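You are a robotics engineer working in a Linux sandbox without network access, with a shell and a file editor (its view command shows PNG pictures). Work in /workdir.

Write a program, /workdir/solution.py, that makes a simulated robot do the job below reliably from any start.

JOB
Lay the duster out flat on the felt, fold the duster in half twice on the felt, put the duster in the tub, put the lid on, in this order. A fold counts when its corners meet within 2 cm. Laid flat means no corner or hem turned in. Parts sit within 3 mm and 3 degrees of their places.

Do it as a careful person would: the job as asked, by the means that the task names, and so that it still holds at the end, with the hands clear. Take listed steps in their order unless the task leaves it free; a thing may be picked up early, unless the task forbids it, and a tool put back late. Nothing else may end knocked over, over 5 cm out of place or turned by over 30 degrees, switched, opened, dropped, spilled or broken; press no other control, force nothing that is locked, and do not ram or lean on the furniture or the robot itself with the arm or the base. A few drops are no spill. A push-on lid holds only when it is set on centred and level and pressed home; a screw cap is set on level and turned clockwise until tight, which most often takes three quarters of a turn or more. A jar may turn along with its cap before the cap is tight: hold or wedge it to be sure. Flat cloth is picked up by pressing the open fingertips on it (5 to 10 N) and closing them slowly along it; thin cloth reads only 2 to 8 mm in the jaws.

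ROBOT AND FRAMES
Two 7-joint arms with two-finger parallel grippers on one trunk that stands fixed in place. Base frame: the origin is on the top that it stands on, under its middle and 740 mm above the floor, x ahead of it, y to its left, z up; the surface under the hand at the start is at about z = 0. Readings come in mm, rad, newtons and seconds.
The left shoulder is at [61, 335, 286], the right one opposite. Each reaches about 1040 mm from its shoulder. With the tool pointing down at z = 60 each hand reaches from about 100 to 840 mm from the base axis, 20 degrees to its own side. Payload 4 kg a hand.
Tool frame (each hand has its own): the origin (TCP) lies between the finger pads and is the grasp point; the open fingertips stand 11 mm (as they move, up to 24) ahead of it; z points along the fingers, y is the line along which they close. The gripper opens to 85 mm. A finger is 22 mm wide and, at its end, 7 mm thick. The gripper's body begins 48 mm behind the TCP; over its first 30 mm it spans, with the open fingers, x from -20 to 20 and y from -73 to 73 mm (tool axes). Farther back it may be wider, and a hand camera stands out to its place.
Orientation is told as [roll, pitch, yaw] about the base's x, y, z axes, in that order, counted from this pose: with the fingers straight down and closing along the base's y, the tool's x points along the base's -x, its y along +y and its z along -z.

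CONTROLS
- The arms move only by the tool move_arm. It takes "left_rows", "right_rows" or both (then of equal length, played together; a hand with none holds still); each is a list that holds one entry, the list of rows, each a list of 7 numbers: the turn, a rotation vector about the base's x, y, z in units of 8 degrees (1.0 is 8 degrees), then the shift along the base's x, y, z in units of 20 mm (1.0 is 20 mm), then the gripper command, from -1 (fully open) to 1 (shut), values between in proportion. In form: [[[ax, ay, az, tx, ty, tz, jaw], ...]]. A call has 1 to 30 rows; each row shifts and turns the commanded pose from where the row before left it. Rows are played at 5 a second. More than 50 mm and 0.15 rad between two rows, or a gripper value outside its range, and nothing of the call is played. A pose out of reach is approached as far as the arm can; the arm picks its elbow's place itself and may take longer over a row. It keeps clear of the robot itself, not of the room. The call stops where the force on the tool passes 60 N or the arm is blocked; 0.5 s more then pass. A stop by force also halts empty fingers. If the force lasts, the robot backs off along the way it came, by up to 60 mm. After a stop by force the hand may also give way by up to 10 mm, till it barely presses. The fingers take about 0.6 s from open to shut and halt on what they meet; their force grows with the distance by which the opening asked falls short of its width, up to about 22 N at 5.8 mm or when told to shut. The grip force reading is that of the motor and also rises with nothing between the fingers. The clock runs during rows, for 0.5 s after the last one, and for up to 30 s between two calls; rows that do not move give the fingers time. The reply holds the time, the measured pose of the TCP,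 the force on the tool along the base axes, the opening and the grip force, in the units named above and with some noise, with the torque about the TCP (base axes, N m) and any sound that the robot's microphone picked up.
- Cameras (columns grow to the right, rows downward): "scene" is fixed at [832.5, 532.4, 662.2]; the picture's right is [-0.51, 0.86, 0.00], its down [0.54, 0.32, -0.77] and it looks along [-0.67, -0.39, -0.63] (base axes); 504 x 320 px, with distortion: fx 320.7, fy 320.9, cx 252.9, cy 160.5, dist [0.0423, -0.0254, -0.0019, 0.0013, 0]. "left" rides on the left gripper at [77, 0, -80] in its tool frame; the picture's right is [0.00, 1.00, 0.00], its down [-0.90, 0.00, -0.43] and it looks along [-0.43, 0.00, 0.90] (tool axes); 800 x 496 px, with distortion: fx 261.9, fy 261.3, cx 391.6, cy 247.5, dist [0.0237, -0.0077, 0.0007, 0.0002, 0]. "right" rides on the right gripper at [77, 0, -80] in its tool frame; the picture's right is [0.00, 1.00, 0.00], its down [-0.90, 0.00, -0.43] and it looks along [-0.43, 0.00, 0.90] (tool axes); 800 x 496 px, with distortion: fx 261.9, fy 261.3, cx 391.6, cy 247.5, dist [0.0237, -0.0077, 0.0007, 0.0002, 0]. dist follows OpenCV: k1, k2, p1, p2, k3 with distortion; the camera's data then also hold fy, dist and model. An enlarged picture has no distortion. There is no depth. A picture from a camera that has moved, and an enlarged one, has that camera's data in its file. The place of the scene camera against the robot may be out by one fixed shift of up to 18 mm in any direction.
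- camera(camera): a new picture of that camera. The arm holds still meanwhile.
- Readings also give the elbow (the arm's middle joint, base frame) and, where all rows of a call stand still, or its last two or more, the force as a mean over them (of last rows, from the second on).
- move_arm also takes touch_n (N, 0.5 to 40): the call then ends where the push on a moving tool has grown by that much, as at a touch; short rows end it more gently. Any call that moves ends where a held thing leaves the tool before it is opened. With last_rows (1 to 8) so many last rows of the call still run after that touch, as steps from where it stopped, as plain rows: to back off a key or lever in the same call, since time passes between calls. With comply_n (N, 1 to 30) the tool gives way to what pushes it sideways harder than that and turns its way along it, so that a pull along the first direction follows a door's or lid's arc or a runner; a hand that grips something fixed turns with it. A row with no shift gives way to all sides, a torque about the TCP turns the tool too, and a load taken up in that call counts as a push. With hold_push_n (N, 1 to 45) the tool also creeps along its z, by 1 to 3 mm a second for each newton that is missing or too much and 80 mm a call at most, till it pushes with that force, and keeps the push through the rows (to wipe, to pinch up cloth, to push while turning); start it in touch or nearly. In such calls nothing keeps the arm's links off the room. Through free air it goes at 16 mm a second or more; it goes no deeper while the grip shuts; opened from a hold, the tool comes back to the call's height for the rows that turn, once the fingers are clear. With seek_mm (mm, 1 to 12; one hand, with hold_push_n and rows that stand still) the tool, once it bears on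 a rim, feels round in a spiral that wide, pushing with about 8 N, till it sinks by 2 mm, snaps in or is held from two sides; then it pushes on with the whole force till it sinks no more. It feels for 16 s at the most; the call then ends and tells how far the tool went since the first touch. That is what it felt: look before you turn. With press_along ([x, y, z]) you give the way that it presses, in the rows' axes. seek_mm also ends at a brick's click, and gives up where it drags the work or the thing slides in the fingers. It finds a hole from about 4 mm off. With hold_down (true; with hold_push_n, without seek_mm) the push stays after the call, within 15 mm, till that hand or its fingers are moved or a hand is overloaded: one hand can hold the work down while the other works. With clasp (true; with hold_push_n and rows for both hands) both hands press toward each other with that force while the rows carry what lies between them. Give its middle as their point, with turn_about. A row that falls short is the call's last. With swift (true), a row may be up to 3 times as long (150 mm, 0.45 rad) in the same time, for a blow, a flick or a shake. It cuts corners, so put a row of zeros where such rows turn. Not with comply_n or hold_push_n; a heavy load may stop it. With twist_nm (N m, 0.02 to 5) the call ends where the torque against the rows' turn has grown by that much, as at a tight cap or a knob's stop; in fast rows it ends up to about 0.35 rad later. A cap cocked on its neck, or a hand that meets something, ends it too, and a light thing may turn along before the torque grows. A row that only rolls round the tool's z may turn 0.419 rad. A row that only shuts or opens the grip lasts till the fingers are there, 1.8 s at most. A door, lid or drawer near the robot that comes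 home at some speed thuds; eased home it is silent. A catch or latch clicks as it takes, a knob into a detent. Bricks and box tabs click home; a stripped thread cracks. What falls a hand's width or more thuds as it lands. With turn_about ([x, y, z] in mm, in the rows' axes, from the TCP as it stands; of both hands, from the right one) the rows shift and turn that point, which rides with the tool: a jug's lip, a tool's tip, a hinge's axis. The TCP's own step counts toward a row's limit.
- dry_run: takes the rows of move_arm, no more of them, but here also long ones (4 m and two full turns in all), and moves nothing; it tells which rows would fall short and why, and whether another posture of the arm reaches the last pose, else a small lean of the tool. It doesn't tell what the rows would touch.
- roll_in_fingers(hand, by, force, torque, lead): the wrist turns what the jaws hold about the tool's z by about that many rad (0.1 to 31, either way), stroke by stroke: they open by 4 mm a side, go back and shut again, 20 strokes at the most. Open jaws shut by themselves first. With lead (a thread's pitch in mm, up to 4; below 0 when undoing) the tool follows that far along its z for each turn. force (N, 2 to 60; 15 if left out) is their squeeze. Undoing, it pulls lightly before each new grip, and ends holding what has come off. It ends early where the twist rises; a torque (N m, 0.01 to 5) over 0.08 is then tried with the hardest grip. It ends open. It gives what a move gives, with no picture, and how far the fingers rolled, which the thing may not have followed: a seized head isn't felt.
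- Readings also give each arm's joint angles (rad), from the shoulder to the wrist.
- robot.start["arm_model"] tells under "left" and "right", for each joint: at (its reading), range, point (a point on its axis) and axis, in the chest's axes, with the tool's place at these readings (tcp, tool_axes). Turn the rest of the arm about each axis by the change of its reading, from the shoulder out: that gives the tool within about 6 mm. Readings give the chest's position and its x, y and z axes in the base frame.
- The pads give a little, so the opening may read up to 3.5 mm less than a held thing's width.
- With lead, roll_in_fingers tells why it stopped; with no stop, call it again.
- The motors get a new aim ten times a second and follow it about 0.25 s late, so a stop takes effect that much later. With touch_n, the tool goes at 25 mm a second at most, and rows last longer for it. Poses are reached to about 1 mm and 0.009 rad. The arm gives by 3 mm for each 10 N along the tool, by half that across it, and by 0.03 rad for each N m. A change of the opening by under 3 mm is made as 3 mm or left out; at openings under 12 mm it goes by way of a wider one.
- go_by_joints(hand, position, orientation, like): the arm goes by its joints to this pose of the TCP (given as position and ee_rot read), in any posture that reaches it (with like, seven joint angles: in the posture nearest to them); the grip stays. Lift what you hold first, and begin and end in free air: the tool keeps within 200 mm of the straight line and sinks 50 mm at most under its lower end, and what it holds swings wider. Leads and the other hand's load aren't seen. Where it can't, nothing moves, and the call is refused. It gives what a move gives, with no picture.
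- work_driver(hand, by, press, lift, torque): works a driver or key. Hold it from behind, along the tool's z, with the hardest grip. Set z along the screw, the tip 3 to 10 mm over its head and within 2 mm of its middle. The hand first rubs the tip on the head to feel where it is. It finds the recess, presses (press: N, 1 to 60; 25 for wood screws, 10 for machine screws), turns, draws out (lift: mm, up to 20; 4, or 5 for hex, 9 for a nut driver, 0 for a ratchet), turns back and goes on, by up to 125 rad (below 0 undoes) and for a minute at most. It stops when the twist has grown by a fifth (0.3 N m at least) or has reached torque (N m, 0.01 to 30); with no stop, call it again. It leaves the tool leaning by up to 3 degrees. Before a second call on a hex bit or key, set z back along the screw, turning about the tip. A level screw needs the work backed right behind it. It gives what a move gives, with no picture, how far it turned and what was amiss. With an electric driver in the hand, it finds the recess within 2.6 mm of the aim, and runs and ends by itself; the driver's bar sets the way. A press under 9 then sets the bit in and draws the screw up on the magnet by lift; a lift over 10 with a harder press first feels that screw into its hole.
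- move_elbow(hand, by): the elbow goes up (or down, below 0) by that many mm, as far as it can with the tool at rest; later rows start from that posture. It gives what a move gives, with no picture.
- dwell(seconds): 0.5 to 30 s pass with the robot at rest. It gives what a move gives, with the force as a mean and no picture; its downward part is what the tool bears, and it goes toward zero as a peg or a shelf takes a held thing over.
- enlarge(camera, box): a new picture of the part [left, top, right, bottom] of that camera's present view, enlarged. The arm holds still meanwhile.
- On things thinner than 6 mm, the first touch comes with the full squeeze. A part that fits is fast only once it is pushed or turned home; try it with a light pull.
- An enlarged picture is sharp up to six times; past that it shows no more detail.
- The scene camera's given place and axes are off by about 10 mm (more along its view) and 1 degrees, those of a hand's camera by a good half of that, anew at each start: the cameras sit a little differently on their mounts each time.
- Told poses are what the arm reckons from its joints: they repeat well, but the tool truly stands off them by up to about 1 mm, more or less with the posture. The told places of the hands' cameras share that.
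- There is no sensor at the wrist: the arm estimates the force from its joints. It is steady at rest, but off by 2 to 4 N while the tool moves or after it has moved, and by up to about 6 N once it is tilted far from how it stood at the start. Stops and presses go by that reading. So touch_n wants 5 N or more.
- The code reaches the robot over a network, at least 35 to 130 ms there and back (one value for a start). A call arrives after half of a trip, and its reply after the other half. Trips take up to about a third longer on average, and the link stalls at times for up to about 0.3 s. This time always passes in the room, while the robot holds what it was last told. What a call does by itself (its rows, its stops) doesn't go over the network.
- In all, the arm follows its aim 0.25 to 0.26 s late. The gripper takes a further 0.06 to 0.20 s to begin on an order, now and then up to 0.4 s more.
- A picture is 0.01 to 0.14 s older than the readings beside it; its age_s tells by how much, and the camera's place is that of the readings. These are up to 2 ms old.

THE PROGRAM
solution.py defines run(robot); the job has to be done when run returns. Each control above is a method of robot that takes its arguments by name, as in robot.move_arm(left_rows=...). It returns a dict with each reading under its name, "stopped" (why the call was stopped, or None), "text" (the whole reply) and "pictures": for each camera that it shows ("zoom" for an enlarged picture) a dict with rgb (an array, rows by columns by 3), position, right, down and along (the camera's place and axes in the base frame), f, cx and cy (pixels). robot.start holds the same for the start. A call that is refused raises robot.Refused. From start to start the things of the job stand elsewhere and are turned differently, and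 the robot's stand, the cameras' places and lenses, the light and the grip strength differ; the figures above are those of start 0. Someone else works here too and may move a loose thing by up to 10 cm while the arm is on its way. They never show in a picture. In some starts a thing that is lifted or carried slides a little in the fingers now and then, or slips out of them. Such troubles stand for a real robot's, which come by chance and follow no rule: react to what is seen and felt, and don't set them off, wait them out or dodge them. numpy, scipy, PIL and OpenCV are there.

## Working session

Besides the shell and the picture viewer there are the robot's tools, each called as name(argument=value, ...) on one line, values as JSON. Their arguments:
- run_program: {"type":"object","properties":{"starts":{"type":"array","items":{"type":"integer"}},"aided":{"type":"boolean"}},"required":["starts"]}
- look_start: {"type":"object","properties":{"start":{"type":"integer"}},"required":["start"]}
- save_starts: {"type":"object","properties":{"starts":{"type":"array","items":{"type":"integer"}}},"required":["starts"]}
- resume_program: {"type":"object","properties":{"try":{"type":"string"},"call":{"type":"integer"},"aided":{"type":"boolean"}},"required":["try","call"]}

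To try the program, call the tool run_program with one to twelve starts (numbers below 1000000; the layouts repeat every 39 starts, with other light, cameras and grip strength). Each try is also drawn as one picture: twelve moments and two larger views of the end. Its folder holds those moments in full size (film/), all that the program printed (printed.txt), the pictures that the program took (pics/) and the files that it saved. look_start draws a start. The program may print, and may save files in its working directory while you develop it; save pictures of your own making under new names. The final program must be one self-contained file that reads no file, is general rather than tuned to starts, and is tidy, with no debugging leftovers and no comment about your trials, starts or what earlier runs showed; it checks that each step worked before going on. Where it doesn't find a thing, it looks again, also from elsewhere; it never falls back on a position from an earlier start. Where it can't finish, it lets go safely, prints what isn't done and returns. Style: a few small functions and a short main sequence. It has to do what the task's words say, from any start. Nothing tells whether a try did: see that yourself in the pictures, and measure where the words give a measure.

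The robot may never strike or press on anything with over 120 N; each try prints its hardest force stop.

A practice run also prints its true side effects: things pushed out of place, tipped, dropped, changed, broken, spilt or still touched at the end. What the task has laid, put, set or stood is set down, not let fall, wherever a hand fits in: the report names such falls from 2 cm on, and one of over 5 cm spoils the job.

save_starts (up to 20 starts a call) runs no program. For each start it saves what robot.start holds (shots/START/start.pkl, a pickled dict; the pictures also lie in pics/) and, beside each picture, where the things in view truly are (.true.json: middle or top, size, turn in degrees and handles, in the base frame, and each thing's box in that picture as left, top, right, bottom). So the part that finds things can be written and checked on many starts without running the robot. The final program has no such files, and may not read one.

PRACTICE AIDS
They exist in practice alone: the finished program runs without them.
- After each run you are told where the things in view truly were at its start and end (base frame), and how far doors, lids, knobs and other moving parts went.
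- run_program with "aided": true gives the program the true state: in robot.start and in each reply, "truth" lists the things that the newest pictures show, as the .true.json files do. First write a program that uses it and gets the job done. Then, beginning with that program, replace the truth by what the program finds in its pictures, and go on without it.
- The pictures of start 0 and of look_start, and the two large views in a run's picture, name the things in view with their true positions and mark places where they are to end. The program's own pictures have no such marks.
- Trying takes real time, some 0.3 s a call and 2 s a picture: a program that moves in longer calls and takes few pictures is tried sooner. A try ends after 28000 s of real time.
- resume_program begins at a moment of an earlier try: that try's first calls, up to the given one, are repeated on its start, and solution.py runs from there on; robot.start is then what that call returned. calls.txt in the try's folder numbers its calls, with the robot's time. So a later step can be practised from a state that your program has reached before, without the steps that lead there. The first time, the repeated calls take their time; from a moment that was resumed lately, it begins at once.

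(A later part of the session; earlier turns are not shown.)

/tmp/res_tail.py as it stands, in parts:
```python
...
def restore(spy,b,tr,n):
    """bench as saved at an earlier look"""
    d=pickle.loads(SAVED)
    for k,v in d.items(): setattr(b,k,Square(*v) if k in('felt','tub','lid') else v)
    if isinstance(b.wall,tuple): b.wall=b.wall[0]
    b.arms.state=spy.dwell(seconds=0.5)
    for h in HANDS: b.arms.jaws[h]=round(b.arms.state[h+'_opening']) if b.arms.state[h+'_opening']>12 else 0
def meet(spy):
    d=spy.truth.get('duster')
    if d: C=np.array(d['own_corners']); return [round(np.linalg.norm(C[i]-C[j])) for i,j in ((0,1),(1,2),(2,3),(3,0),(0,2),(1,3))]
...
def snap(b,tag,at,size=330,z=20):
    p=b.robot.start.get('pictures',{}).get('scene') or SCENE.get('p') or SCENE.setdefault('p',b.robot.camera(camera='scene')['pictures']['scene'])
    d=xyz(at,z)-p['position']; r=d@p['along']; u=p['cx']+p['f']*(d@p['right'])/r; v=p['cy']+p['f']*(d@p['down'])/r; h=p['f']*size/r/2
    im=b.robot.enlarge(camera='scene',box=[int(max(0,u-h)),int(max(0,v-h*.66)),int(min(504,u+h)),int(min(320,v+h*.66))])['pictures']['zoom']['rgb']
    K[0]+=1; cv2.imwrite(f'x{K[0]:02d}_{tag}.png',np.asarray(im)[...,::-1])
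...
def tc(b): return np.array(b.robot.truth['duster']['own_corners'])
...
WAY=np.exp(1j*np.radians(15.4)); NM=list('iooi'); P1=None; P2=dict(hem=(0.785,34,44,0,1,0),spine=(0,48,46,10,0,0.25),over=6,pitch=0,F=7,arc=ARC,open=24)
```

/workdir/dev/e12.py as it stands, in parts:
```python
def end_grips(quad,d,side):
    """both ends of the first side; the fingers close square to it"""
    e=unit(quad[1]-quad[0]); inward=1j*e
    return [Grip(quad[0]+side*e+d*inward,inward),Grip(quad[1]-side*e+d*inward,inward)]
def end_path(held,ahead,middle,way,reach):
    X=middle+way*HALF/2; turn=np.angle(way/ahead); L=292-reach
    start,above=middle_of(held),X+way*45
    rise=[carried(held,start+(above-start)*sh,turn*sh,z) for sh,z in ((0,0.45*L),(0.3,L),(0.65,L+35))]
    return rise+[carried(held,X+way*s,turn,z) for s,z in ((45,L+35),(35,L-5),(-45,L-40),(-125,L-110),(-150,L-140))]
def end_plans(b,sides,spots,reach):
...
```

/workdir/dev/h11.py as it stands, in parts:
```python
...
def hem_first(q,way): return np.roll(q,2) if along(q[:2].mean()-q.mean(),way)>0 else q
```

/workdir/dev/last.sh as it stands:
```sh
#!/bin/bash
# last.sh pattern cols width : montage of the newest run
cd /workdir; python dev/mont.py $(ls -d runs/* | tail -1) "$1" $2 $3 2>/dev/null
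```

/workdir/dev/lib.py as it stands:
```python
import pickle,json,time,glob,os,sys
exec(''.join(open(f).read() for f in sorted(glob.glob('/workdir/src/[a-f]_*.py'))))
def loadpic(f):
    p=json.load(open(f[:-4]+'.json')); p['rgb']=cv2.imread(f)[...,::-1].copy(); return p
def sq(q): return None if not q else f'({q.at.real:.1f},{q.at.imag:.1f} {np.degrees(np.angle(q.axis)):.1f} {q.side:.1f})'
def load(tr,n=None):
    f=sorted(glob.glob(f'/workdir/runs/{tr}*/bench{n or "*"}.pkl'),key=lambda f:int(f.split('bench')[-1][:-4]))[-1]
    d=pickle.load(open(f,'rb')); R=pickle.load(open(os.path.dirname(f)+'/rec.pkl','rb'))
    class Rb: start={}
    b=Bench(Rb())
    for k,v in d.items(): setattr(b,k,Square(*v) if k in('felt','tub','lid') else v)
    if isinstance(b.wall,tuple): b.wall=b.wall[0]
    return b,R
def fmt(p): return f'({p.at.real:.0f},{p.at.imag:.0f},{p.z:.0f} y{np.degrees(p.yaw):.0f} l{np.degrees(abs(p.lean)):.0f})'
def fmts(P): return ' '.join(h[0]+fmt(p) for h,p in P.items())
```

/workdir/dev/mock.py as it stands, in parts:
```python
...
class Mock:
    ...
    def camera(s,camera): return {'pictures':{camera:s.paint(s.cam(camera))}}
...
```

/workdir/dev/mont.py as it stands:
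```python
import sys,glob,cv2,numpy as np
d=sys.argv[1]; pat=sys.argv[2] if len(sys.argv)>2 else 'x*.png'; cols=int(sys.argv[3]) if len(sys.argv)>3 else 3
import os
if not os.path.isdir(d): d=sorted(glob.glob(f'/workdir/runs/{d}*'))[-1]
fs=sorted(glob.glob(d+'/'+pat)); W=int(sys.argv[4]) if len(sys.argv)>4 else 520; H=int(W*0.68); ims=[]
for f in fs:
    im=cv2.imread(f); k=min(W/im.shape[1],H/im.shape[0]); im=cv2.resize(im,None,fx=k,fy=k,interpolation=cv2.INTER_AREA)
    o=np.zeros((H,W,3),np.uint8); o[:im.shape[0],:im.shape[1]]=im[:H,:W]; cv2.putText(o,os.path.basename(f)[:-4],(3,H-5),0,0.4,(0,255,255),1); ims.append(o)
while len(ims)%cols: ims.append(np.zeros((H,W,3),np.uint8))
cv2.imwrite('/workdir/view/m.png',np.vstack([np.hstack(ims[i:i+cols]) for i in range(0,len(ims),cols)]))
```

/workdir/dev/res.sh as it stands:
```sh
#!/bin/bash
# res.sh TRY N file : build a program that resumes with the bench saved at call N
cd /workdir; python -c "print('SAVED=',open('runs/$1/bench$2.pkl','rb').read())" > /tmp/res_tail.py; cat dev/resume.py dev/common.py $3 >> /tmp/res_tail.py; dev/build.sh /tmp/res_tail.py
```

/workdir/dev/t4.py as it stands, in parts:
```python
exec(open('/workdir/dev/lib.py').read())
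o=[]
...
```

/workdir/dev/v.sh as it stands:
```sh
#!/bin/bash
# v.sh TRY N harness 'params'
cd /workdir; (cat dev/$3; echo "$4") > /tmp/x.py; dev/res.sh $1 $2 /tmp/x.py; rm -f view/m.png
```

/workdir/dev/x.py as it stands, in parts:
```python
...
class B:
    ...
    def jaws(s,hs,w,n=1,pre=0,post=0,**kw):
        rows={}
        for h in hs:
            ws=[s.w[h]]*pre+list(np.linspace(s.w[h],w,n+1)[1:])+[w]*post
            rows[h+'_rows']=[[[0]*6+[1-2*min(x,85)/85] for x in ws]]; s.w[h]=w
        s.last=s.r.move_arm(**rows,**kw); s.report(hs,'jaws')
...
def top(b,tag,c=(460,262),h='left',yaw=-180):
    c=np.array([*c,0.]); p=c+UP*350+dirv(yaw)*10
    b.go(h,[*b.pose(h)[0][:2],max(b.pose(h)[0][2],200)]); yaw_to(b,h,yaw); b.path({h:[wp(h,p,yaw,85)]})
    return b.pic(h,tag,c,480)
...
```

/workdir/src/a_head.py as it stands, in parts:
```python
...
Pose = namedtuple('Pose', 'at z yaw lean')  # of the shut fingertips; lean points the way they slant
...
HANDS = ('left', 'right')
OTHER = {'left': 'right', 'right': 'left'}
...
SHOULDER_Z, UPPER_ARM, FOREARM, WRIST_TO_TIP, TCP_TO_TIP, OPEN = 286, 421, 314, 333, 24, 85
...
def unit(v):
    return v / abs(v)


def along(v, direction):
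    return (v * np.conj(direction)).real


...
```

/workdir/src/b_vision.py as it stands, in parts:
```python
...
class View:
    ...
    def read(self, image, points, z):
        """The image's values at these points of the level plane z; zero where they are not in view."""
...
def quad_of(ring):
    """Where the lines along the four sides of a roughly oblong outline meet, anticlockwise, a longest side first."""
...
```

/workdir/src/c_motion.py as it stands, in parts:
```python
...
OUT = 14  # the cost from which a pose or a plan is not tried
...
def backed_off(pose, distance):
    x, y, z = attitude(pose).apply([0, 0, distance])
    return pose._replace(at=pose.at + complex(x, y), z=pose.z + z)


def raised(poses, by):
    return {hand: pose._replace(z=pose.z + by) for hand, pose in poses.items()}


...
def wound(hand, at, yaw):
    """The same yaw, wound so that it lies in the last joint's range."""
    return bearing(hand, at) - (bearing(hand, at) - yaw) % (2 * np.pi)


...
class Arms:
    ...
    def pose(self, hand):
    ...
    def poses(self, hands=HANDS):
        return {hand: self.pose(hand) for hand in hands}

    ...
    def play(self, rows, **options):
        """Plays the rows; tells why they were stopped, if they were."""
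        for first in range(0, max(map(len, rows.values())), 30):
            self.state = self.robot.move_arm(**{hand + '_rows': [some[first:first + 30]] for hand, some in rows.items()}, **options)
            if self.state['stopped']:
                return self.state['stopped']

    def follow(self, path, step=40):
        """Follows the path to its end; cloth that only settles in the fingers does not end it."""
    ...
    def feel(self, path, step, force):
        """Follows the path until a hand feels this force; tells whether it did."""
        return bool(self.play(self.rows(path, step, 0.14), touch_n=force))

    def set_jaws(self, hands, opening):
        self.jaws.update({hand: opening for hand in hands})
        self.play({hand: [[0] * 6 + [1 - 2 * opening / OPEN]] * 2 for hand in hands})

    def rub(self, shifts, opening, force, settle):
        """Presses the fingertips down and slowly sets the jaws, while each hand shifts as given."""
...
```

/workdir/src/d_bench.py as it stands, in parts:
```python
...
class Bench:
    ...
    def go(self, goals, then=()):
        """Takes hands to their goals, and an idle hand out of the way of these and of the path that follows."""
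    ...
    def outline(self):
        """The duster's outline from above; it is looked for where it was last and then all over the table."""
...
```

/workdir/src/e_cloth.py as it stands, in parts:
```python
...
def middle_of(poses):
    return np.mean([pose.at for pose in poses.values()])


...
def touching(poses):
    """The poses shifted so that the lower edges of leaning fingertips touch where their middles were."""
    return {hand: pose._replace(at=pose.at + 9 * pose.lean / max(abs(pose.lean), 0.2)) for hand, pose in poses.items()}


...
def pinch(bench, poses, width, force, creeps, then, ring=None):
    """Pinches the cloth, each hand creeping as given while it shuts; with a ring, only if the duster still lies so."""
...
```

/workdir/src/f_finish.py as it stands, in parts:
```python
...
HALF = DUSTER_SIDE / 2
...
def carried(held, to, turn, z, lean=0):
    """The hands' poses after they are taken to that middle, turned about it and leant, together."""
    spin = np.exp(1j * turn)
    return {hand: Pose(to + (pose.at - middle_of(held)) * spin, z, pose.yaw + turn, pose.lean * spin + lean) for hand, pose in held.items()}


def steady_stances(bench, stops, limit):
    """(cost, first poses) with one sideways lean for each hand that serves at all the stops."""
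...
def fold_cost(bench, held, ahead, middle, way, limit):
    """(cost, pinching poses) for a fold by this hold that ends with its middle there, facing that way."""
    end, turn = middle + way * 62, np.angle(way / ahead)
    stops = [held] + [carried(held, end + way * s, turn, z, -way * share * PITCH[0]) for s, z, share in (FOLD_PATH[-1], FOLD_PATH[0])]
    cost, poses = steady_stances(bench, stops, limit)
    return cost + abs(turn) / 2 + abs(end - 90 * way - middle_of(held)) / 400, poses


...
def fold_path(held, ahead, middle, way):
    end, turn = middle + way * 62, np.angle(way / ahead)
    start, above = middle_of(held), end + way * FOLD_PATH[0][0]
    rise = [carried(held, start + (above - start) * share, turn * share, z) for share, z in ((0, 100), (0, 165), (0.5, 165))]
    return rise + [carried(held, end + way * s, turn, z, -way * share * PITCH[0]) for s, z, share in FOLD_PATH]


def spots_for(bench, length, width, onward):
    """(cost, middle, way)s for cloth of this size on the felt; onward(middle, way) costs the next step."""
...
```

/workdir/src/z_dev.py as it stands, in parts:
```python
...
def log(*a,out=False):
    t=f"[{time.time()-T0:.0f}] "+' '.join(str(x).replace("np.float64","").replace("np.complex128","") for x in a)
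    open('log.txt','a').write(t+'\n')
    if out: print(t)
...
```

View /workdir/view/m.png

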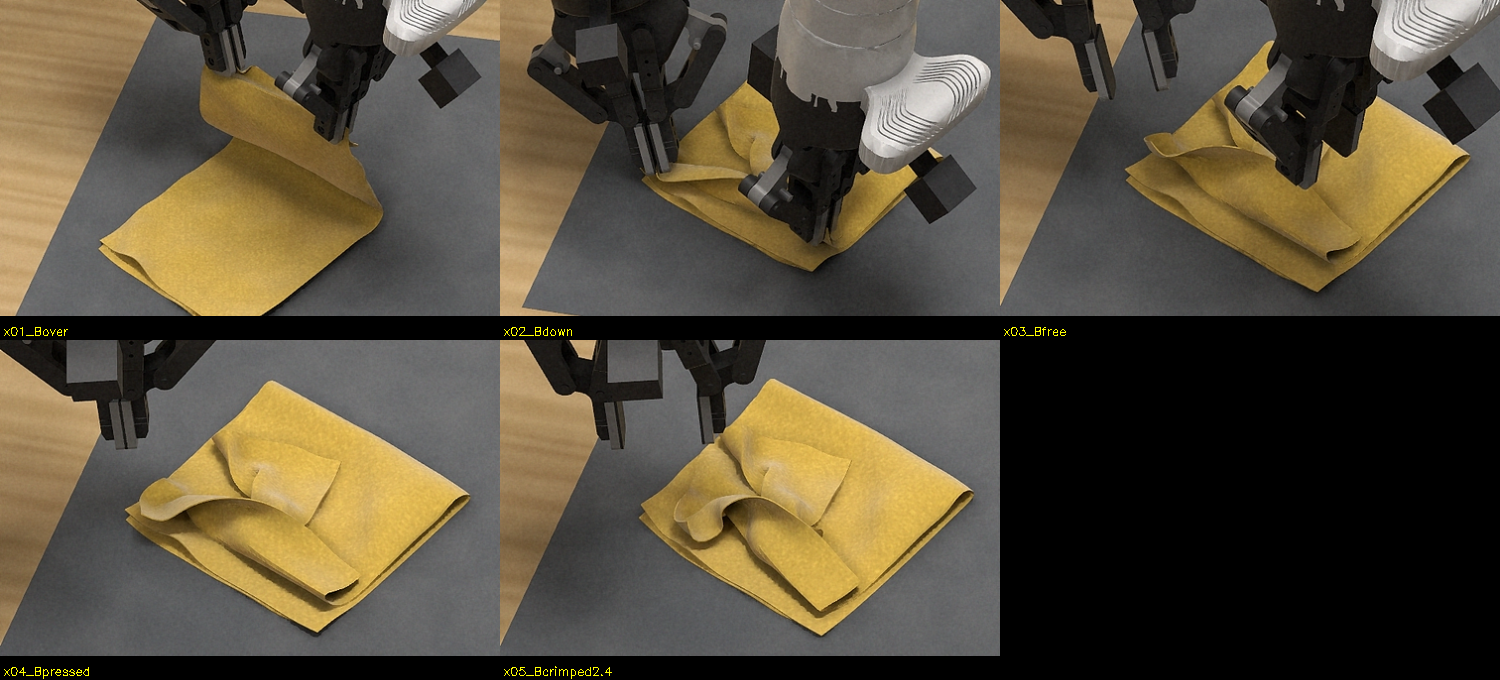

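```bash
cd /workdir; sed -n '1,/^def fold_c/p' dev/e12.py | sed '$d' > dev/e19.py; cat >> dev/e19.py <<'E'
def fold_z(b,ring,quads,spots,PR,tag='B'):
    A=b.arms; O=PR.get('O',22-28j); D=PR['D']; W=D+PR['out']; reach=D-2
    cost,P,ahead,middle,way=end_plans(b,[end_grips(q,D-W/2,PR['side']) for q in quads],spots,reach)[0]
    P={h:p._replace(lean=p.lean-ahead*PR['tilt']) for h,p in touching(P).items()}; path=end_path(P,ahead,middle,way,reach)
    log(tag,round(cost,1),fmts(P),'->',fmts(path[-1]),out=True)
    C0=tc(b)@[1,1j,0]; top=along(C0-C0.mean(),ahead)>0
    hem=min(P,key=lambda h:abs(C0-P[h].at).min()); sg=np.sign(along(P[OTHER[hem]].at-P[hem].at,1j*ahead))
    def st(t,way,pic=None):
        if pic: snap(b,tag+t,*pic)
        else: b.robot.camera(camera='scene')
        C=tc(b); Z=C@[1,1j,0]; Q=(Z-(A.pose(hem).at if t in('pinched','hang','half','down') else Z[~top].mean()))/way
        log(tag,t,' '.join(f"{'T' if top[i] else 'B'}{NAME[i]}({Q[i].real:.0f},{sg*Q[i].imag:.0f},z{C[i,2]:.0f})" for i in sorted(range(4),key=lambda i:(not top[i],NAME[i]))),'max',max(meet(b.robot)),[A.state[h+'_opening'] for h in (hem,OTHER[hem])],out=True)
    st('before',ahead)
    pinch(b,P,W,PR['F'],{h:-ahead*(W/2-2) for h in P},path); st('pinched',ahead)
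    held={h:p._replace(at=A.pose(h).at,lean=p.lean+ahead*PR['tilt']) for h,p in P.items()}
    path=end_path(held,ahead,middle,way,reach)
    A.follow(path[:4],30); st('hang',way,(middle_of(A.poses())+O,450,130))
    A.follow(path[4:],22); st('half',way,(middle+O,350,30))
    C=tc(b)@[1,1j,0]; turn=np.angle(way/ahead)
    end=C[~top].mean()+(middle_of(held)-C0[top].mean())*np.exp(1j*turn)+way*PR['over']
    A.follow([carried(held,end+way*s,turn,z) for s,z in PR['down']],15); st('down',way,(middle+O,300,10))
    H=A.poses(); n=6; w2=PR['open']
    A.jaws.update(left=w2,right=w2); sh=way*(w2/2-2)/n/20
    A.play({h:[[0,0,0,sh.real,sh.imag,0,1-2*w/OPEN] for w in np.linspace(0,w2,n+1)[1:]] for h in H})
    A.follow([raised(A.poses(),60)],15); b.duster=middle; st('free',way,(middle+O,260,10))
    return st,hem,way,middle,O
def test(spy,b):
    restore(spy,b,0,0); ring=b.outline(); quad=quad_of(ring); NAME[:]=NM
    st,hem,way,middle,O=fold_z(b,ring,[np.roll(quad,k) for k in (1,3)],spots_for(b,HALF,HALF,lambda m,w:0),P2)
NAME=['']*4
E
cat > /tmp/t3.py <<'E'
exec(open('/workdir/dev/lib.py').read())
src=open('/workdir/dev/e19.py').read(); exec(src[:src.index('def fold_z')])
for tr,n in (('058_start2',22),('048_start2',21)):
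  b,R=load(tr,n); ring=R[-1]['ring']; quad=quad_of(ring); t=time.time()
  for c,P,ahead,m,w in end_plans(b,[end_grips(q,20,14) for q in [np.roll(quad,k) for k in (1,3)]],spots_for(b,HALF,HALF,lambda m,w:0),48)[:2]: print(round(c,1),fmts(P),np.round(m),round(np.degrees(np.angle(w))),round(time.time()-t))
E
python /tmp/t3.py;  dev/v.sh 058_start2 22 e19.py "NM=list('iooi'); P2=dict(D=50,out=10,side=14,tilt=0.015,F=10,over=10,open=50,down=((-50,60),(-18,28),(0,12),(0,7)))"
```

```text
2.2 r(414,99,0 y16 l12) l(528,131,0 y-164 l5) (436+238j) -75 7
3.0 r(414,99,0 y-164 l19) l(528,131,0 y-164 l5) (510+313j) -45 7
0.7 l(369,266,0 y-76 l5) r(398,148,0 y-256 l12) (474+202j) -165 3
1.4 l(369,266,0 y-76 l2) r(398,148,0 y-256 l12) (436+238j) -165 3
```

resume_program(try="058_start2", call=163, aided=true)

```text
start 2: the program ran to its end; ended at 341 s after 21 calls; force stops 0; side effects: none; picture: runs/064_start2/film.png
truly, at the start (base frame, mm): duster middle [199.0, 77.0, 17.0], its own corners [[311.0, 62.0, 5.0], [261.0, -10.0, 6.0], [125.0, 131.0, 1.0], [252.0, 153.0, 4.0]], 29% lying open; felt top [474.0, 276.0, 0.0], turned 45.0 degrees; duster tub top [768.0, 477.0, 4.0], turned 46.0 degrees; tub middle [768.0, 477.0, 25.0], turned 46.0 degrees; tub lid middle [545.0, 630.0, 17.0], turned -54.0 degrees
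truly, at the end (base frame, mm): duster middle [477.0, 184.0, 6.0], its own corners [[421.0, 139.0, 1.0], [425.0, 126.0, 2.0], [386.0, 118.0, 3.0], [444.0, 116.0, 1.0]], 29% lying open; felt top [474.0, 276.0, 0.0], turned 45.0 degrees; duster tub top [768.0, 477.0, 4.0], turned 46.0 degrees; tub middle [768.0, 477.0, 25.0], turned 46.0 degrees; tub lid middle [545.0, 630.0, 17.0], turned -54.0 degrees
[8] B 2.2 r(423,101,0 y16 l12) l(524,130,0 y-164 l5) -> r(366,298,104 y15 l12) l(467,325,104 y-165 l5)
[12] B before Ti(296,-0,z1) To(292,-6,z4) Bi(1,3,z1) Bo(-1,-3,z2) max 297 [18.0, 84.7]
[37] B pinched Ti(1,-19,z3) To(2,-16,z13) Bi(-243,-17,z1) Bo(-243,-23,z2) max 245 [2.9, 4.0]
[51] B hang Ti(1,-20,z270) To(1,-16,z280) Bi(-3,29,z5) Bo(-2,-22,z18) max 279 [2.9, 3.3]
[62] B half Ti(1,-19,z103) To(1,-16,z112) Bi(187,30,z1) Bo(186,-27,z3) max 222 [2.9, 3.3]
[74] B down Ti(1,-18,z7) To(1,-15,z16) Bi(33,3,z1) Bo(23,-54,z3) max 58 [2.9, 3.3]
[83] B free Ti(-20,12,z1) To(-6,12,z2) Bi(9,28,z1) Bo(-9,-28,z3) max 58 [49.9, 50.4]
[83] end t 340.9 calls 21 [(0.49)]
```

```bash
cd /workdir; dev/last.sh 'x*.png' 2 520
```

```text
(no output)
```

View /workdir/view/m.png

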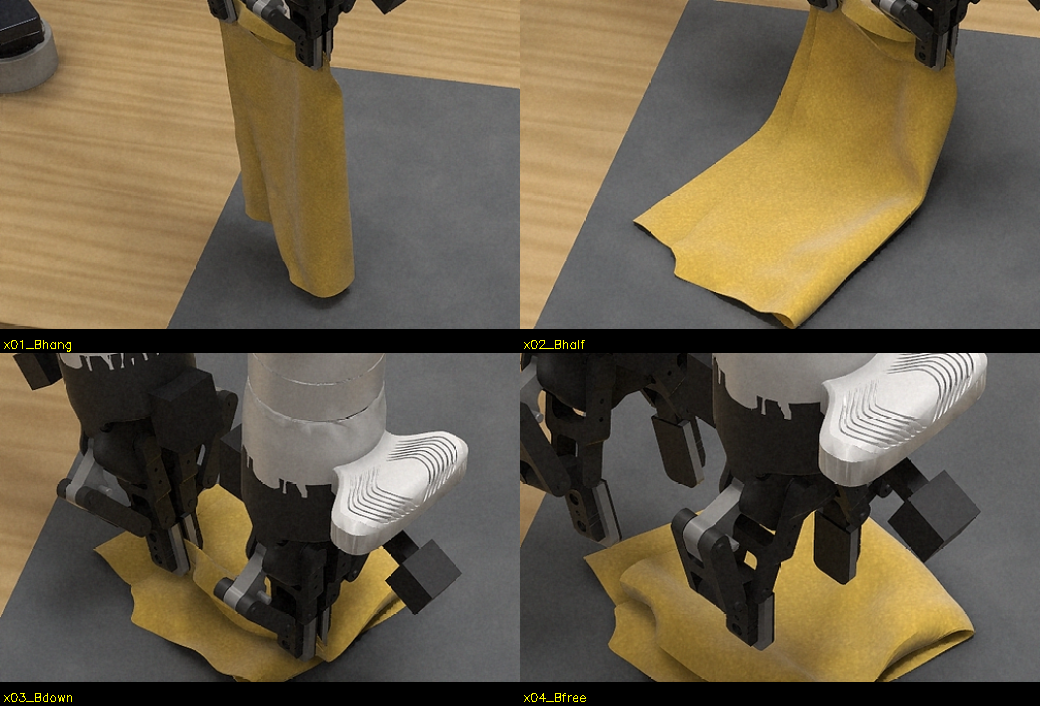

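```bash
cd /workdir; cat > dev/e20.py <<'E'
def fold_a(b,ring,way,spots,PR,tag='B'):
    A=b.arms; O=PR.get('O',22-28j); q=hem_first(quad_of(ring),way); D=PR['D']; W=D+PR['out']; WS=PR['ws']
    s=1j*unit(q[1]-q[0]); start=q[:2].mean(); depth=along(q[2:].mean()-start,s); plans=[]; limit=OUT
    for ahead,hands,sides in product((1j*s,-1j*s),permutations(HANDS),product((1j,-1j),repeat=2)):
        hem,spine=hands; a=start+s*(D-2)-ahead*PR['bias']; c=start+s*(depth-6)
        held={hem:Pose(a,0,wound(hem,a,np.angle(s*sides[0])),0j),spine:Pose(c,0,wound(spine,c,np.angle(ahead*sides[1])),-s*PR['splay'])}
        if steady_stances(b,[held],OUT)[0]>=OUT: continue
        for sc,middle,w in spots:
            if sc<limit and along(w,ahead)>0.8:
                cost,P=fold_cost(b,held,ahead,middle,w,limit-sc)
                if sc+cost<limit: plans.append((sc+cost,P,ahead,middle,w)); limit=sc+cost+0.3
    cost,P,ahead,middle,way=min(plans,key=cost_of); hem,spine=P; P=touching(P)
    log(tag,round(cost,1),fmts(P),out=True)
    if not hasattr(b.robot,'truth'): return
    C=tc(b)@[1,1j,0]; top=along(C-middle_of(P),ahead)<0; sg=np.sign(along(s,1j*ahead))
    def st(t,way,pic=None):
        if pic: snap(b,tag+t,*pic)
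        else: b.robot.camera(camera='scene')
        C=tc(b); Z=C@[1,1j,0]; Q=(Z-Z.mean())/way
        log(tag,t,' '.join(f"{'T' if top[i] else 'B'}{NAME[i]}({Q[i].real:.0f},{sg*Q[i].imag:.0f},z{C[i,2]:.0f})" for i in sorted(range(4),key=lambda i:(not top[i],NAME[i]))),'max',max(meet(b.robot)),[A.state[h+'_opening'] for h in P],out=True)
    G={hem:P[hem]._replace(at=P[hem].at-s*(W/2-2),lean=P[hem].lean+s*PR['tilt']),spine:P[spine]}
    A.jaws.update({hem:W,spine:WS}); b.go({h:backed_off(p,70) for h,p in G.items()}); A.follow([{h:backed_off(p,22) for h,p in G.items()}],20)
    A.feel([{h:backed_off(p,1) for h,p in G.items()}],5,8); A.rub({hem:s*(W/2-2),spine:0},0,PR['F'],6); st('pinched',ahead)
    path=fold_path({h:p._replace(at=A.pose(h).at) for h,p in P.items()},ahead,middle,way)
    path=[{hem:p[hem]._replace(z=p[hem].z+PR['up']*min(1,p[hem].z/100)),spine:p[spine]} for p in path]
    A.follow(path[:4],25); st('hang',way,(middle_of(A.poses())+O,400,110))
    A.follow(path[4:],20); st('taut',way,(middle+O,300,10))
    A.set_jaws(HANDS,26); A.follow([raised(A.poses(),70)],25); b.duster=middle; ring=b.outline(); st('free',way,(ring.mean()+O,260,10))
def test(spy,b):
    restore(spy,b,0,0); ring=b.outline(); NAME[:]=NM
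    fold_a(b,ring,WAY,spots_for(b,HALF,HALF,lambda m,w:0),P2)
NAME=['']*4
E
cat dev/h11.py dev/e20.py > dev/e20f.py
cat > /tmp/t3.py <<'E'
exec(open('/workdir/dev/lib.py').read())
exec(open('/workdir/dev/e20f.py').read()); log=lambda *a,out=0:print(*a)
b,R=load('058_start2',22); ring=R[-1]['ring']
for sp in (0.3,0.42):
  for D in (27,50):
    try: fold_a(b,ring,np.exp(1j*np.radians(15.4)),spots_for(b,HALF,HALF,lambda m,w:0),dict(D=D,out=10,ws=46,bias=16,splay=sp,tilt=0.015,F=10,up=10))
    except ValueError: print(sp,D,'none')
E
python /tmp/t3.py; dev/v.sh 058_start2 22 e20f.py "WAY=np.exp(1j*np.radians(15.4)); NM=list('iooi'); P2=dict(D=27,out=12,ws=46,bias=16,splay=0.3,tilt=0.015,F=10,up=10)"
```

```text
B 0.1 r(394,212,0 y-74 l0) l(492,257,0 y-164 l17)
B 0.3 r(416,218,0 y-74 l0) l(492,257,0 y-164 l17)
B 0.1 r(394,212,0 y-74 l0) l(492,257,0 y-164 l24)
B 0.1 r(416,218,0 y-74 l0) l(492,257,0 y-164 l24)
```

resume_program(try="058_start2", call=163, aided=true)

```text
start 2: the program ran to its end; ended at 332 s after 20 calls; force stops 0; side effects: none; picture: runs/065_start2/film.png
truly, at the start (base frame, mm): duster middle [199.0, 77.0, 17.0], its own corners [[311.0, 62.0, 5.0], [261.0, -10.0, 6.0], [125.0, 131.0, 1.0], [252.0, 153.0, 4.0]], 29% lying open; felt top [474.0, 276.0, 0.0], turned 45.0 degrees; duster tub top [768.0, 477.0, 4.0], turned 46.0 degrees; tub middle [768.0, 477.0, 25.0], turned 46.0 degrees; tub lid middle [545.0, 630.0, 17.0], turned -54.0 degrees
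truly, at the end (base frame, mm): duster middle [443.0, 242.0, 8.0], its own corners [[448.0, 150.0, 2.0], [385.0, 176.0, 4.0], [366.0, 171.0, 1.0], [424.0, 192.0, 1.0]], 28% lying open; felt top [474.0, 276.0, 0.0], turned 45.0 degrees; duster tub top [768.0, 477.0, 4.0], turned 46.0 degrees; tub middle [768.0, 477.0, 25.0], turned 46.0 degrees; tub lid middle [545.0, 630.0, 17.0], turned -54.0 degrees
[4] B 0.1 r(394,212,0 y-74 l0) l(492,256,0 y-164 l17)
[27] B pinched Ti(-148,1,z1) To(-126,-7,z2) Bi(140,8,z2) Bo(133,-1,z5) max 288 [2.0, 2.4]
[45] B hang Ti(18,38,z1) To(-33,-35,z114) Bi(19,24,z1) Bo(-4,-26,z40) max 144 [2.0, 2.4]
[64] B taut Ti(-33,36,z1) To(12,-21,z4) Bi(13,23,z1) Bo(8,-38,z1) max 84 [2.0, 2.4]
[78] B free Ti(-33,35,z2) To(9,-19,z4) Bi(14,23,z1) Bo(9,-39,z1) max 85 [26.0, 85.1]
[78] end t 331.6 calls 20 [(0.49), (0.27)]
```

```bash
cd /workdir; dev/last.sh 'x*.png' 3 480
```

```text
(no output)
```

View /workdir/view/m.png

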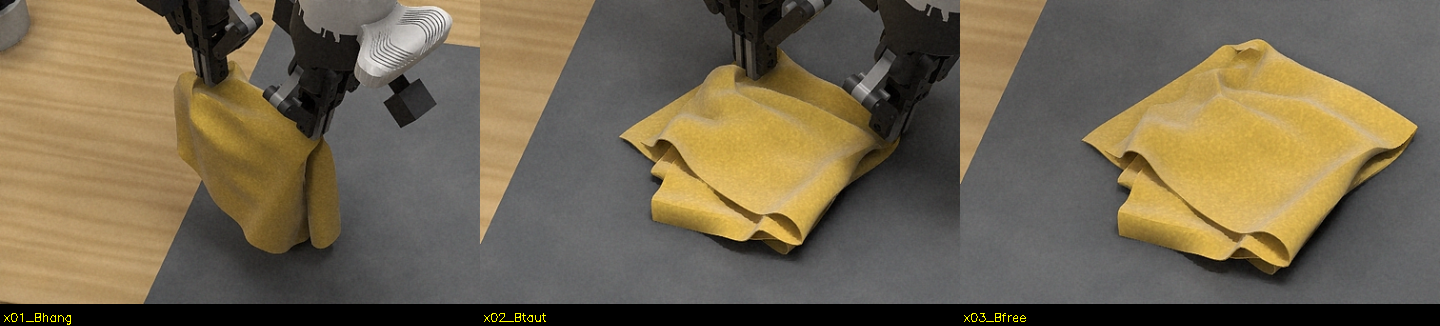

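```bash
cd /workdir; ls; ls src dev; wc -l src/*; cat src/a_head.py src/b_vision.py
```

```text
dev
pics
runs
shots
solution.py
src
start0
view
dev:
__pycache__
build.sh
col.py
common.py
crn.py
e1.py
e10.py
e11.py
e12.py
e13.py
e14.py
e15.py
e16.py
e16f.py
e17.py
e17f.py
e18.py
e19.py
e2.py
e20.py
e20f.py
e3.py
e4.py
e5.py
e6.py
e7.py
e8.py
e9.py
h11.py
last.sh
lg.sh
lib.py
mast.py
mock.py
mont.py
r1.py
r2.py
r3.py
rec.py
rect.py
res.sh
resume.py
sheet.py
t1.py
t2.py
t3.py
t4.py
v.sh
x.py

src:
a_head.py
b_vision.py
c_motion.py
d_bench.py
e_cloth.py
f_finish.py
z_dev.py
   62 src/a_head.py
  195 src/b_vision.py
  201 src/c_motion.py
  186 src/d_bench.py
  262 src/e_cloth.py
  102 src/f_finish.py
   59 src/z_dev.py
 1067 total
"""Spread the duster on the felt, fold it twice, put it in the tub and put the lid on.

Places and directions on the table are complex numbers (x + iy, mm, base frame); angles are in rad.
"""
from collections import namedtuple
from itertools import permutations, product

import cv2
import numpy as np
from scipy.ndimage import gaussian_filter1d, maximum_filter1d
from scipy.optimize import least_squares
from scipy.spatial.transform import Rotation

Square = namedtuple('Square', 'at axis side')
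Kind = namedtuple('Kind', 'name side top edge_colour')  # edge_colour: RGB mix that rises on leaving it
Pose = namedtuple('Pose', 'at z yaw lean')  # of the shut fingertips; lean points the way they slant
Grip = namedtuple('Grip', 'at inward')  # middle between the open fingers; the line they close along
Corner = namedtuple('Corner', 'at inward angle blunt index')
Lay = namedtuple('Lay', 'length run behind spots')  # what hangs; how far it is drawn; hands to its middle; (cost, middle, way)s
Move = namedtuple('Move', 'grips ahead lay')  # ahead points from the cloth to the side that it is held by

FELT = Kind('felt', 420, 0, (1, 0, -1))
TUB = Kind('tub', 190, 50, (0, 0, -1))
LID = Kind('lid', 192, 10, (2, -2, 0))
SEATED_LID = LID._replace(top=53)
DUSTER_SIDE = 297
FELT_TO_WALL = 540
QUARTERS = 1j ** np.arange(4)

HANDS = ('left', 'right')
OTHER = {'left': 'right', 'right': 'left'}
SHOULDER = {'left': 61 + 335j, 'right': 61 - 335j}
SHOULDER_Z, UPPER_ARM, FOREARM, WRIST_TO_TIP, TCP_TO_TIP, OPEN = 286, 421, 314, 333, 24, 85
MAST = -12 + 0j


class Hitch(Exception):
    """A step went wrong in a way that another try may mend."""


def unit(v):
    return v / abs(v)


def along(v, direction):
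    return (v * np.conj(direction)).real


def xyz(at, z):
    return np.stack(np.broadcast_arrays(np.real(at), np.imag(at), z), -1).astype(float)


def grid(centre, half, step, axis=1):
    line = np.arange(-half, half + step / 2, step)
    return centre + axis * (line[None, :] + 1j * line[:, None])


def outside(square, points):
    """How far the points lie outside the square; below zero inside it."""
    local = (points - square.at) / square.axis
    return np.maximum(abs(local.real), abs(local.imag)) - square.side / 2


# ---------------------------------------------------------------- pictures

class View:
    """A picture with its camera's geometry; `mount` corrects the camera's told place and axes."""

    def __init__(self, picture, mount=np.zeros(6)):
        self.picture, self.mount = picture, mount
        self.rgb = np.asarray(picture['rgb'], np.float32)
        self.red, self.blue, self.light = tones(self.rgb)
        self.wood = (abs(self.red) < 0.08) & (abs(self.blue) < 0.1) & (self.light > -0.35)

    def frame(self, mount):
        told = np.array([self.picture[k] for k in ('right', 'down', 'along')], float)
        axes = Rotation.from_rotvec(mount[3:] / 1000).as_matrix() @ told
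        return np.array(self.picture['position']) + mount[:3] @ told, axes

    def rays(self, points, z):
        place, axes = self.frame(self.mount)
        return (xyz(points, z) - place) @ axes.T

    def landing(self, rays, z, mount):
        place, axes = self.frame(mount)
        ways = rays @ axes
        hits = place + ways * ((z - place[2]) / ways[:, 2])[:, None]
        return hits[:, 0] + 1j * hits[:, 1]

    def read(self, image, points, z):
        """The image's values at these points of the level plane z; zero where they are not in view."""
        lens, rays = self.picture, self.rays(points, z)
        x, y = (rays[..., i] / np.maximum(rays[..., 2], 1) for i in (0, 1))
        k1, k2, p1, p2 = lens.get('dist', np.zeros(5))[:4]
        r2 = x * x + y * y
        radial = 1 + k1 * r2 + k2 * r2 * r2
        u = lens['cx'] + lens['f'] * (x * radial + 2 * p1 * x * y + p2 * (r2 + 2 * x * x))
        v = lens['cy'] + lens.get('fy', lens['f']) * (y * radial + 2 * p2 * x * y + p1 * (r2 + 2 * y * y))
        u[r2 > 3.5] = -9
        return cv2.remap(np.float32(image), np.float32(u), np.float32(v), cv2.INTER_LINEAR)

    def shows(self, kind):
        """Which pixels have that thing's colour."""
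        if kind.name == 'lid':
            return self.red < -0.35
        grey = (abs(self.red + 0.19) < 0.08) & (abs(self.blue - 0.36) < 0.14)
        return grey & ((self.light > 0) if kind is TUB else (abs(self.light + 0.5) < 0.4))


def tones(rgb):
    """Log redness, blueness and lightness of each pixel, counted from those of the wooden top."""
    log = np.log(cv2.GaussianBlur(rgb, (0, 0), 0.7) + 4)
    tone = np.dstack([log[..., 0] - log[..., 1], log[..., 2] - log[..., 1], log[..., 1]])
    sample, wood = tone[::4, ::4].reshape(-1, 3), np.array([0.19, -0.37, 5.1])
    for spread in (0.15, 0.1, 0.07):
        like = sample[(abs(sample - wood) < [spread, spread, 0.4]).all(1)]
        if len(like) > 100:
            wood = np.median(like, 0)
    return np.moveaxis(tone - wood.astype(np.float32), -1, 0)


def search(views, kind, around, radius):
    """The square of that kind that fits the views best, to some mm, or None."""
    step = 6
    points = grid(around, radius + kind.side * 0.7, step)
    votes = sum(view.read(view.shows(kind) - (1.0 * view.wood if kind is FELT else 0.5 * ~view.shows(kind)), points, kind.top)
                for view in views)
    size, box = len(points), round(kind.side / step) | 1
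    middle, found = (size - 1) / 2, []
    for degrees in range(0, 90, 2):
        turned = cv2.warpAffine(votes, cv2.getRotationMatrix2D((middle, middle), degrees, 1), (size, size))
        inner, outer = (cv2.boxFilter(turned, -1, (n, n), normalize=False, borderType=cv2.BORDER_CONSTANT)
                        for n in (box, box + 8))
        _, score, _, (col, row) = cv2.minMaxLoc(2 * inner - outer)
        axis = np.exp(1j * np.radians(degrees))
        found.append((score, Square(around + axis * step * complex(col - middle, row - middle), axis, kind.side)))
    score, square = max(found, key=lambda entry: entry[0])
    return square if score > 0.3 * box * box else None


def edge_rays(view, kind, square, span):
    """Camera rays to the colour edges near the square's sides, and the side that each belongs to."""
    offsets = np.arange(-span - 2, span + 2.1, 0.5)
    sides = np.repeat(QUARTERS, 40)
    feet = square.side * (0.5 + 1j * np.tile(np.linspace(-0.46, 0.46, 40), 4))
    points = square.at + square.axis * sides[:, None] * (feet[:, None] + offsets)
    profile = view.read(view.rgb @ np.float32(kind.edge_colour), points, kind.top)
    in_view = view.read(view.light > -1.2, points, kind.top)[:, :len(offsets) // 2 + 4].min(1) > 0.9
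    slope = gaussian_filter1d(profile, 1.5, axis=1, order=1)
    rows, peak = np.arange(len(feet)), slope[:, 3:-3].argmax(1) + 3
    before, top, after = (slope[rows, peak + k] for k in (-1, 0, 1))
    shift = 0.5 * np.clip((before - after) / np.minimum(2 * (before - 2 * top + after), -1e-6), -1, 1)
    good = in_view & (top > 3)
    return view.rays(points[rows, peak] + square.axis * sides * shift, kind.top)[good], sides[good]


def refine(views, kind, square, calibrate=False):
    """Fits the square to its edges: with its apparent size, or else with the camera's mount. None if unseen."""
    for span in (16, 7, 3):
        edges = [edge_rays(view, kind, square, span) for view in views]

        def misses(x):
            mount = x[3:] if calibrate else views[0].mount
            side = kind.side if calibrate else x[3]
            gaps = [along(view.landing(rays, kind.top, mount) - complex(*x[:2]), sides * np.exp(1j * x[2])) - side / 2
                    for view, (rays, sides) in zip(views, edges)]
            softened = np.arcsinh(np.concatenate(gaps) * 9 / span) * span / 9
            return np.r_[softened, x[3:] / 8 if calibrate else (side - kind.side) / 20]

        start = [square.at.real, square.at.imag, np.angle(square.axis), *(views[0].mount if calibrate else [square.side])]
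        fit = least_squares(misses, start, x_scale='jac')
        square = Square(complex(*fit.x[:2]), np.exp(1j * fit.x[2]), kind.side if calibrate else fit.x[3])
        for view in views if calibrate else ():
            view.mount = fit.x[3:]
    return square if (abs(fit.fun) < 0.6).sum() > 50 * len(views) else None


def duster_ring(views, around, radius, step, felt, tub):
    """The duster's outline on the table as points 2 mm apart, anticlockwise, or None."""
    points = grid(around, radius, step)
    limit = np.where(outside(felt, points) < -3 * step, 0.03, -0.16)
    mask = np.zeros(points.shape, bool)
    for view in views:
        hue = view.read((view.red > -0.13) & (view.red < 0.15) & (view.light > -1.6), points, 2)
        mask |= (view.read(view.blue, points, 2) < limit) & (hue > 0.5)
    if tub:
        mask &= outside(tub, points) > 0
    mask = cv2.morphologyEx(np.uint8(mask), cv2.MORPH_OPEN, np.ones((2, 2) if step > 3 else (3, 3)))
    contours = cv2.findContours(mask, cv2.RETR_EXTERNAL, cv2.CHAIN_APPROX_NONE)[0]
    contour = max(contours, key=cv2.contourArea, default=None)
    if contour is None or cv2.contourArea(contour) * step ** 2 < 3000:
        return None
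    ring = gaussian_filter1d(points[contour[:, 0, 1], contour[:, 0, 0]], 1, mode='wrap')
    ring = ring if area(ring) > 0 else ring[::-1]
    way = np.cumsum(abs(ring - np.roll(ring, 1)))
    return np.interp(np.arange(0, way[-1], 2), way, ring, period=way[-1])


def area(ring):
    return (np.conj(ring) * np.roll(ring, -1)).imag.sum() / 2



def corners_of(ring):
    """The outline's jutting corners in their order; blunt is how much of the tip is missing."""
    turn = np.angle((np.roll(ring, -12) - ring) / (ring - np.roll(ring, 12)))
    corners = []
    for index in np.flatnonzero((turn > 0.5) & (turn == maximum_filter1d(turn, 19, mode='wrap'))):
        near = np.roll(ring, -index)
        before, after = near[-13:-5].mean(), near[6:14].mean()
        back, forth = unit(near[-23:-15].mean() - before), unit(near[16:24].mean() - after)
        angle = np.angle(back / forth) % (2 * np.pi)
        if 0.2 < angle < 2.7:
            inward = unit(back + forth)
            tip = min(near[np.arange(-8, 9)], key=lambda point: along(point, inward))
            corners.append(Corner(tip, inward, angle, along(tip - crossing(before, back, after, forth), inward), index))
    return corners


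def sides_of(ring, corners):
    """(corner, next corner, how far the outline between them strays from straight) all round."""
    for a, b in zip(corners, corners[1:] + corners[:1]):
        if a is not b:
            points = np.roll(ring, -a.index)[:(b.index - a.index) % len(ring)]
            yield a, b, abs(along(points - a.at, 1j * unit(b.at - a.at))).max()


def quad_of(ring):
    """Where the lines along the four sides of a roughly oblong outline meet, anticlockwise, a longest side first."""
    box = cv2.boxPoints(cv2.minAreaRect(np.float32(np.c_[ring.real, ring.imag]))) @ [1, 1j]
    ends = sorted(np.argmin(abs(ring - corner)) for corner in box)
    lines = []
    for first, last in zip(ends, ends[1:] + [ends[0] + len(ring)]):
        stretch = np.take(ring, np.linspace(first, last + 1, 40).astype(int), mode='wrap')
        lines.append((stretch[5:20].mean(), stretch[20:35].mean() - stretch[5:20].mean()))
    quad = np.array([crossing(*lines[k - 1], *lines[k]) for k in range(4)])
    return np.roll(quad, -np.argmax(abs(np.roll(quad, -1) - quad)))


def crossing(point, way, other_point, other_way):
    return point + way * along(other_point - point, 1j * other_way) / (along(way, 1j * other_way) or 1e-9)


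def tip_toward(ring, way):
    """How far the outline reaches that way from its middle, and how wide it is 8 and 16 mm short of there."""
    local = (ring - ring.mean()) / way
    reach = local.real.max()
    return reach, np.ptp(local.imag[local.real > reach - 8]), np.ptp(local.imag[local.real > reach - 16])


def still_there(view, ring, near, slack):
    """Whether the duster's outline near that place is still where the ring has it."""
    outward = -1j * unit(np.roll(ring, -3) - np.roll(ring, 3))
    points = (ring + outward * np.array([[-slack], [slack]]))[:, abs(ring - near) < 80]
    inner, outer = view.read(view.blue < -0.16, points, 2) > 0.5
    clear = view.read(view.light > -1, points, 2).min(0) > 0.9
    return ((~inner | outer) & clear).sum() <= 0.4 * clear.sum() + 2
```

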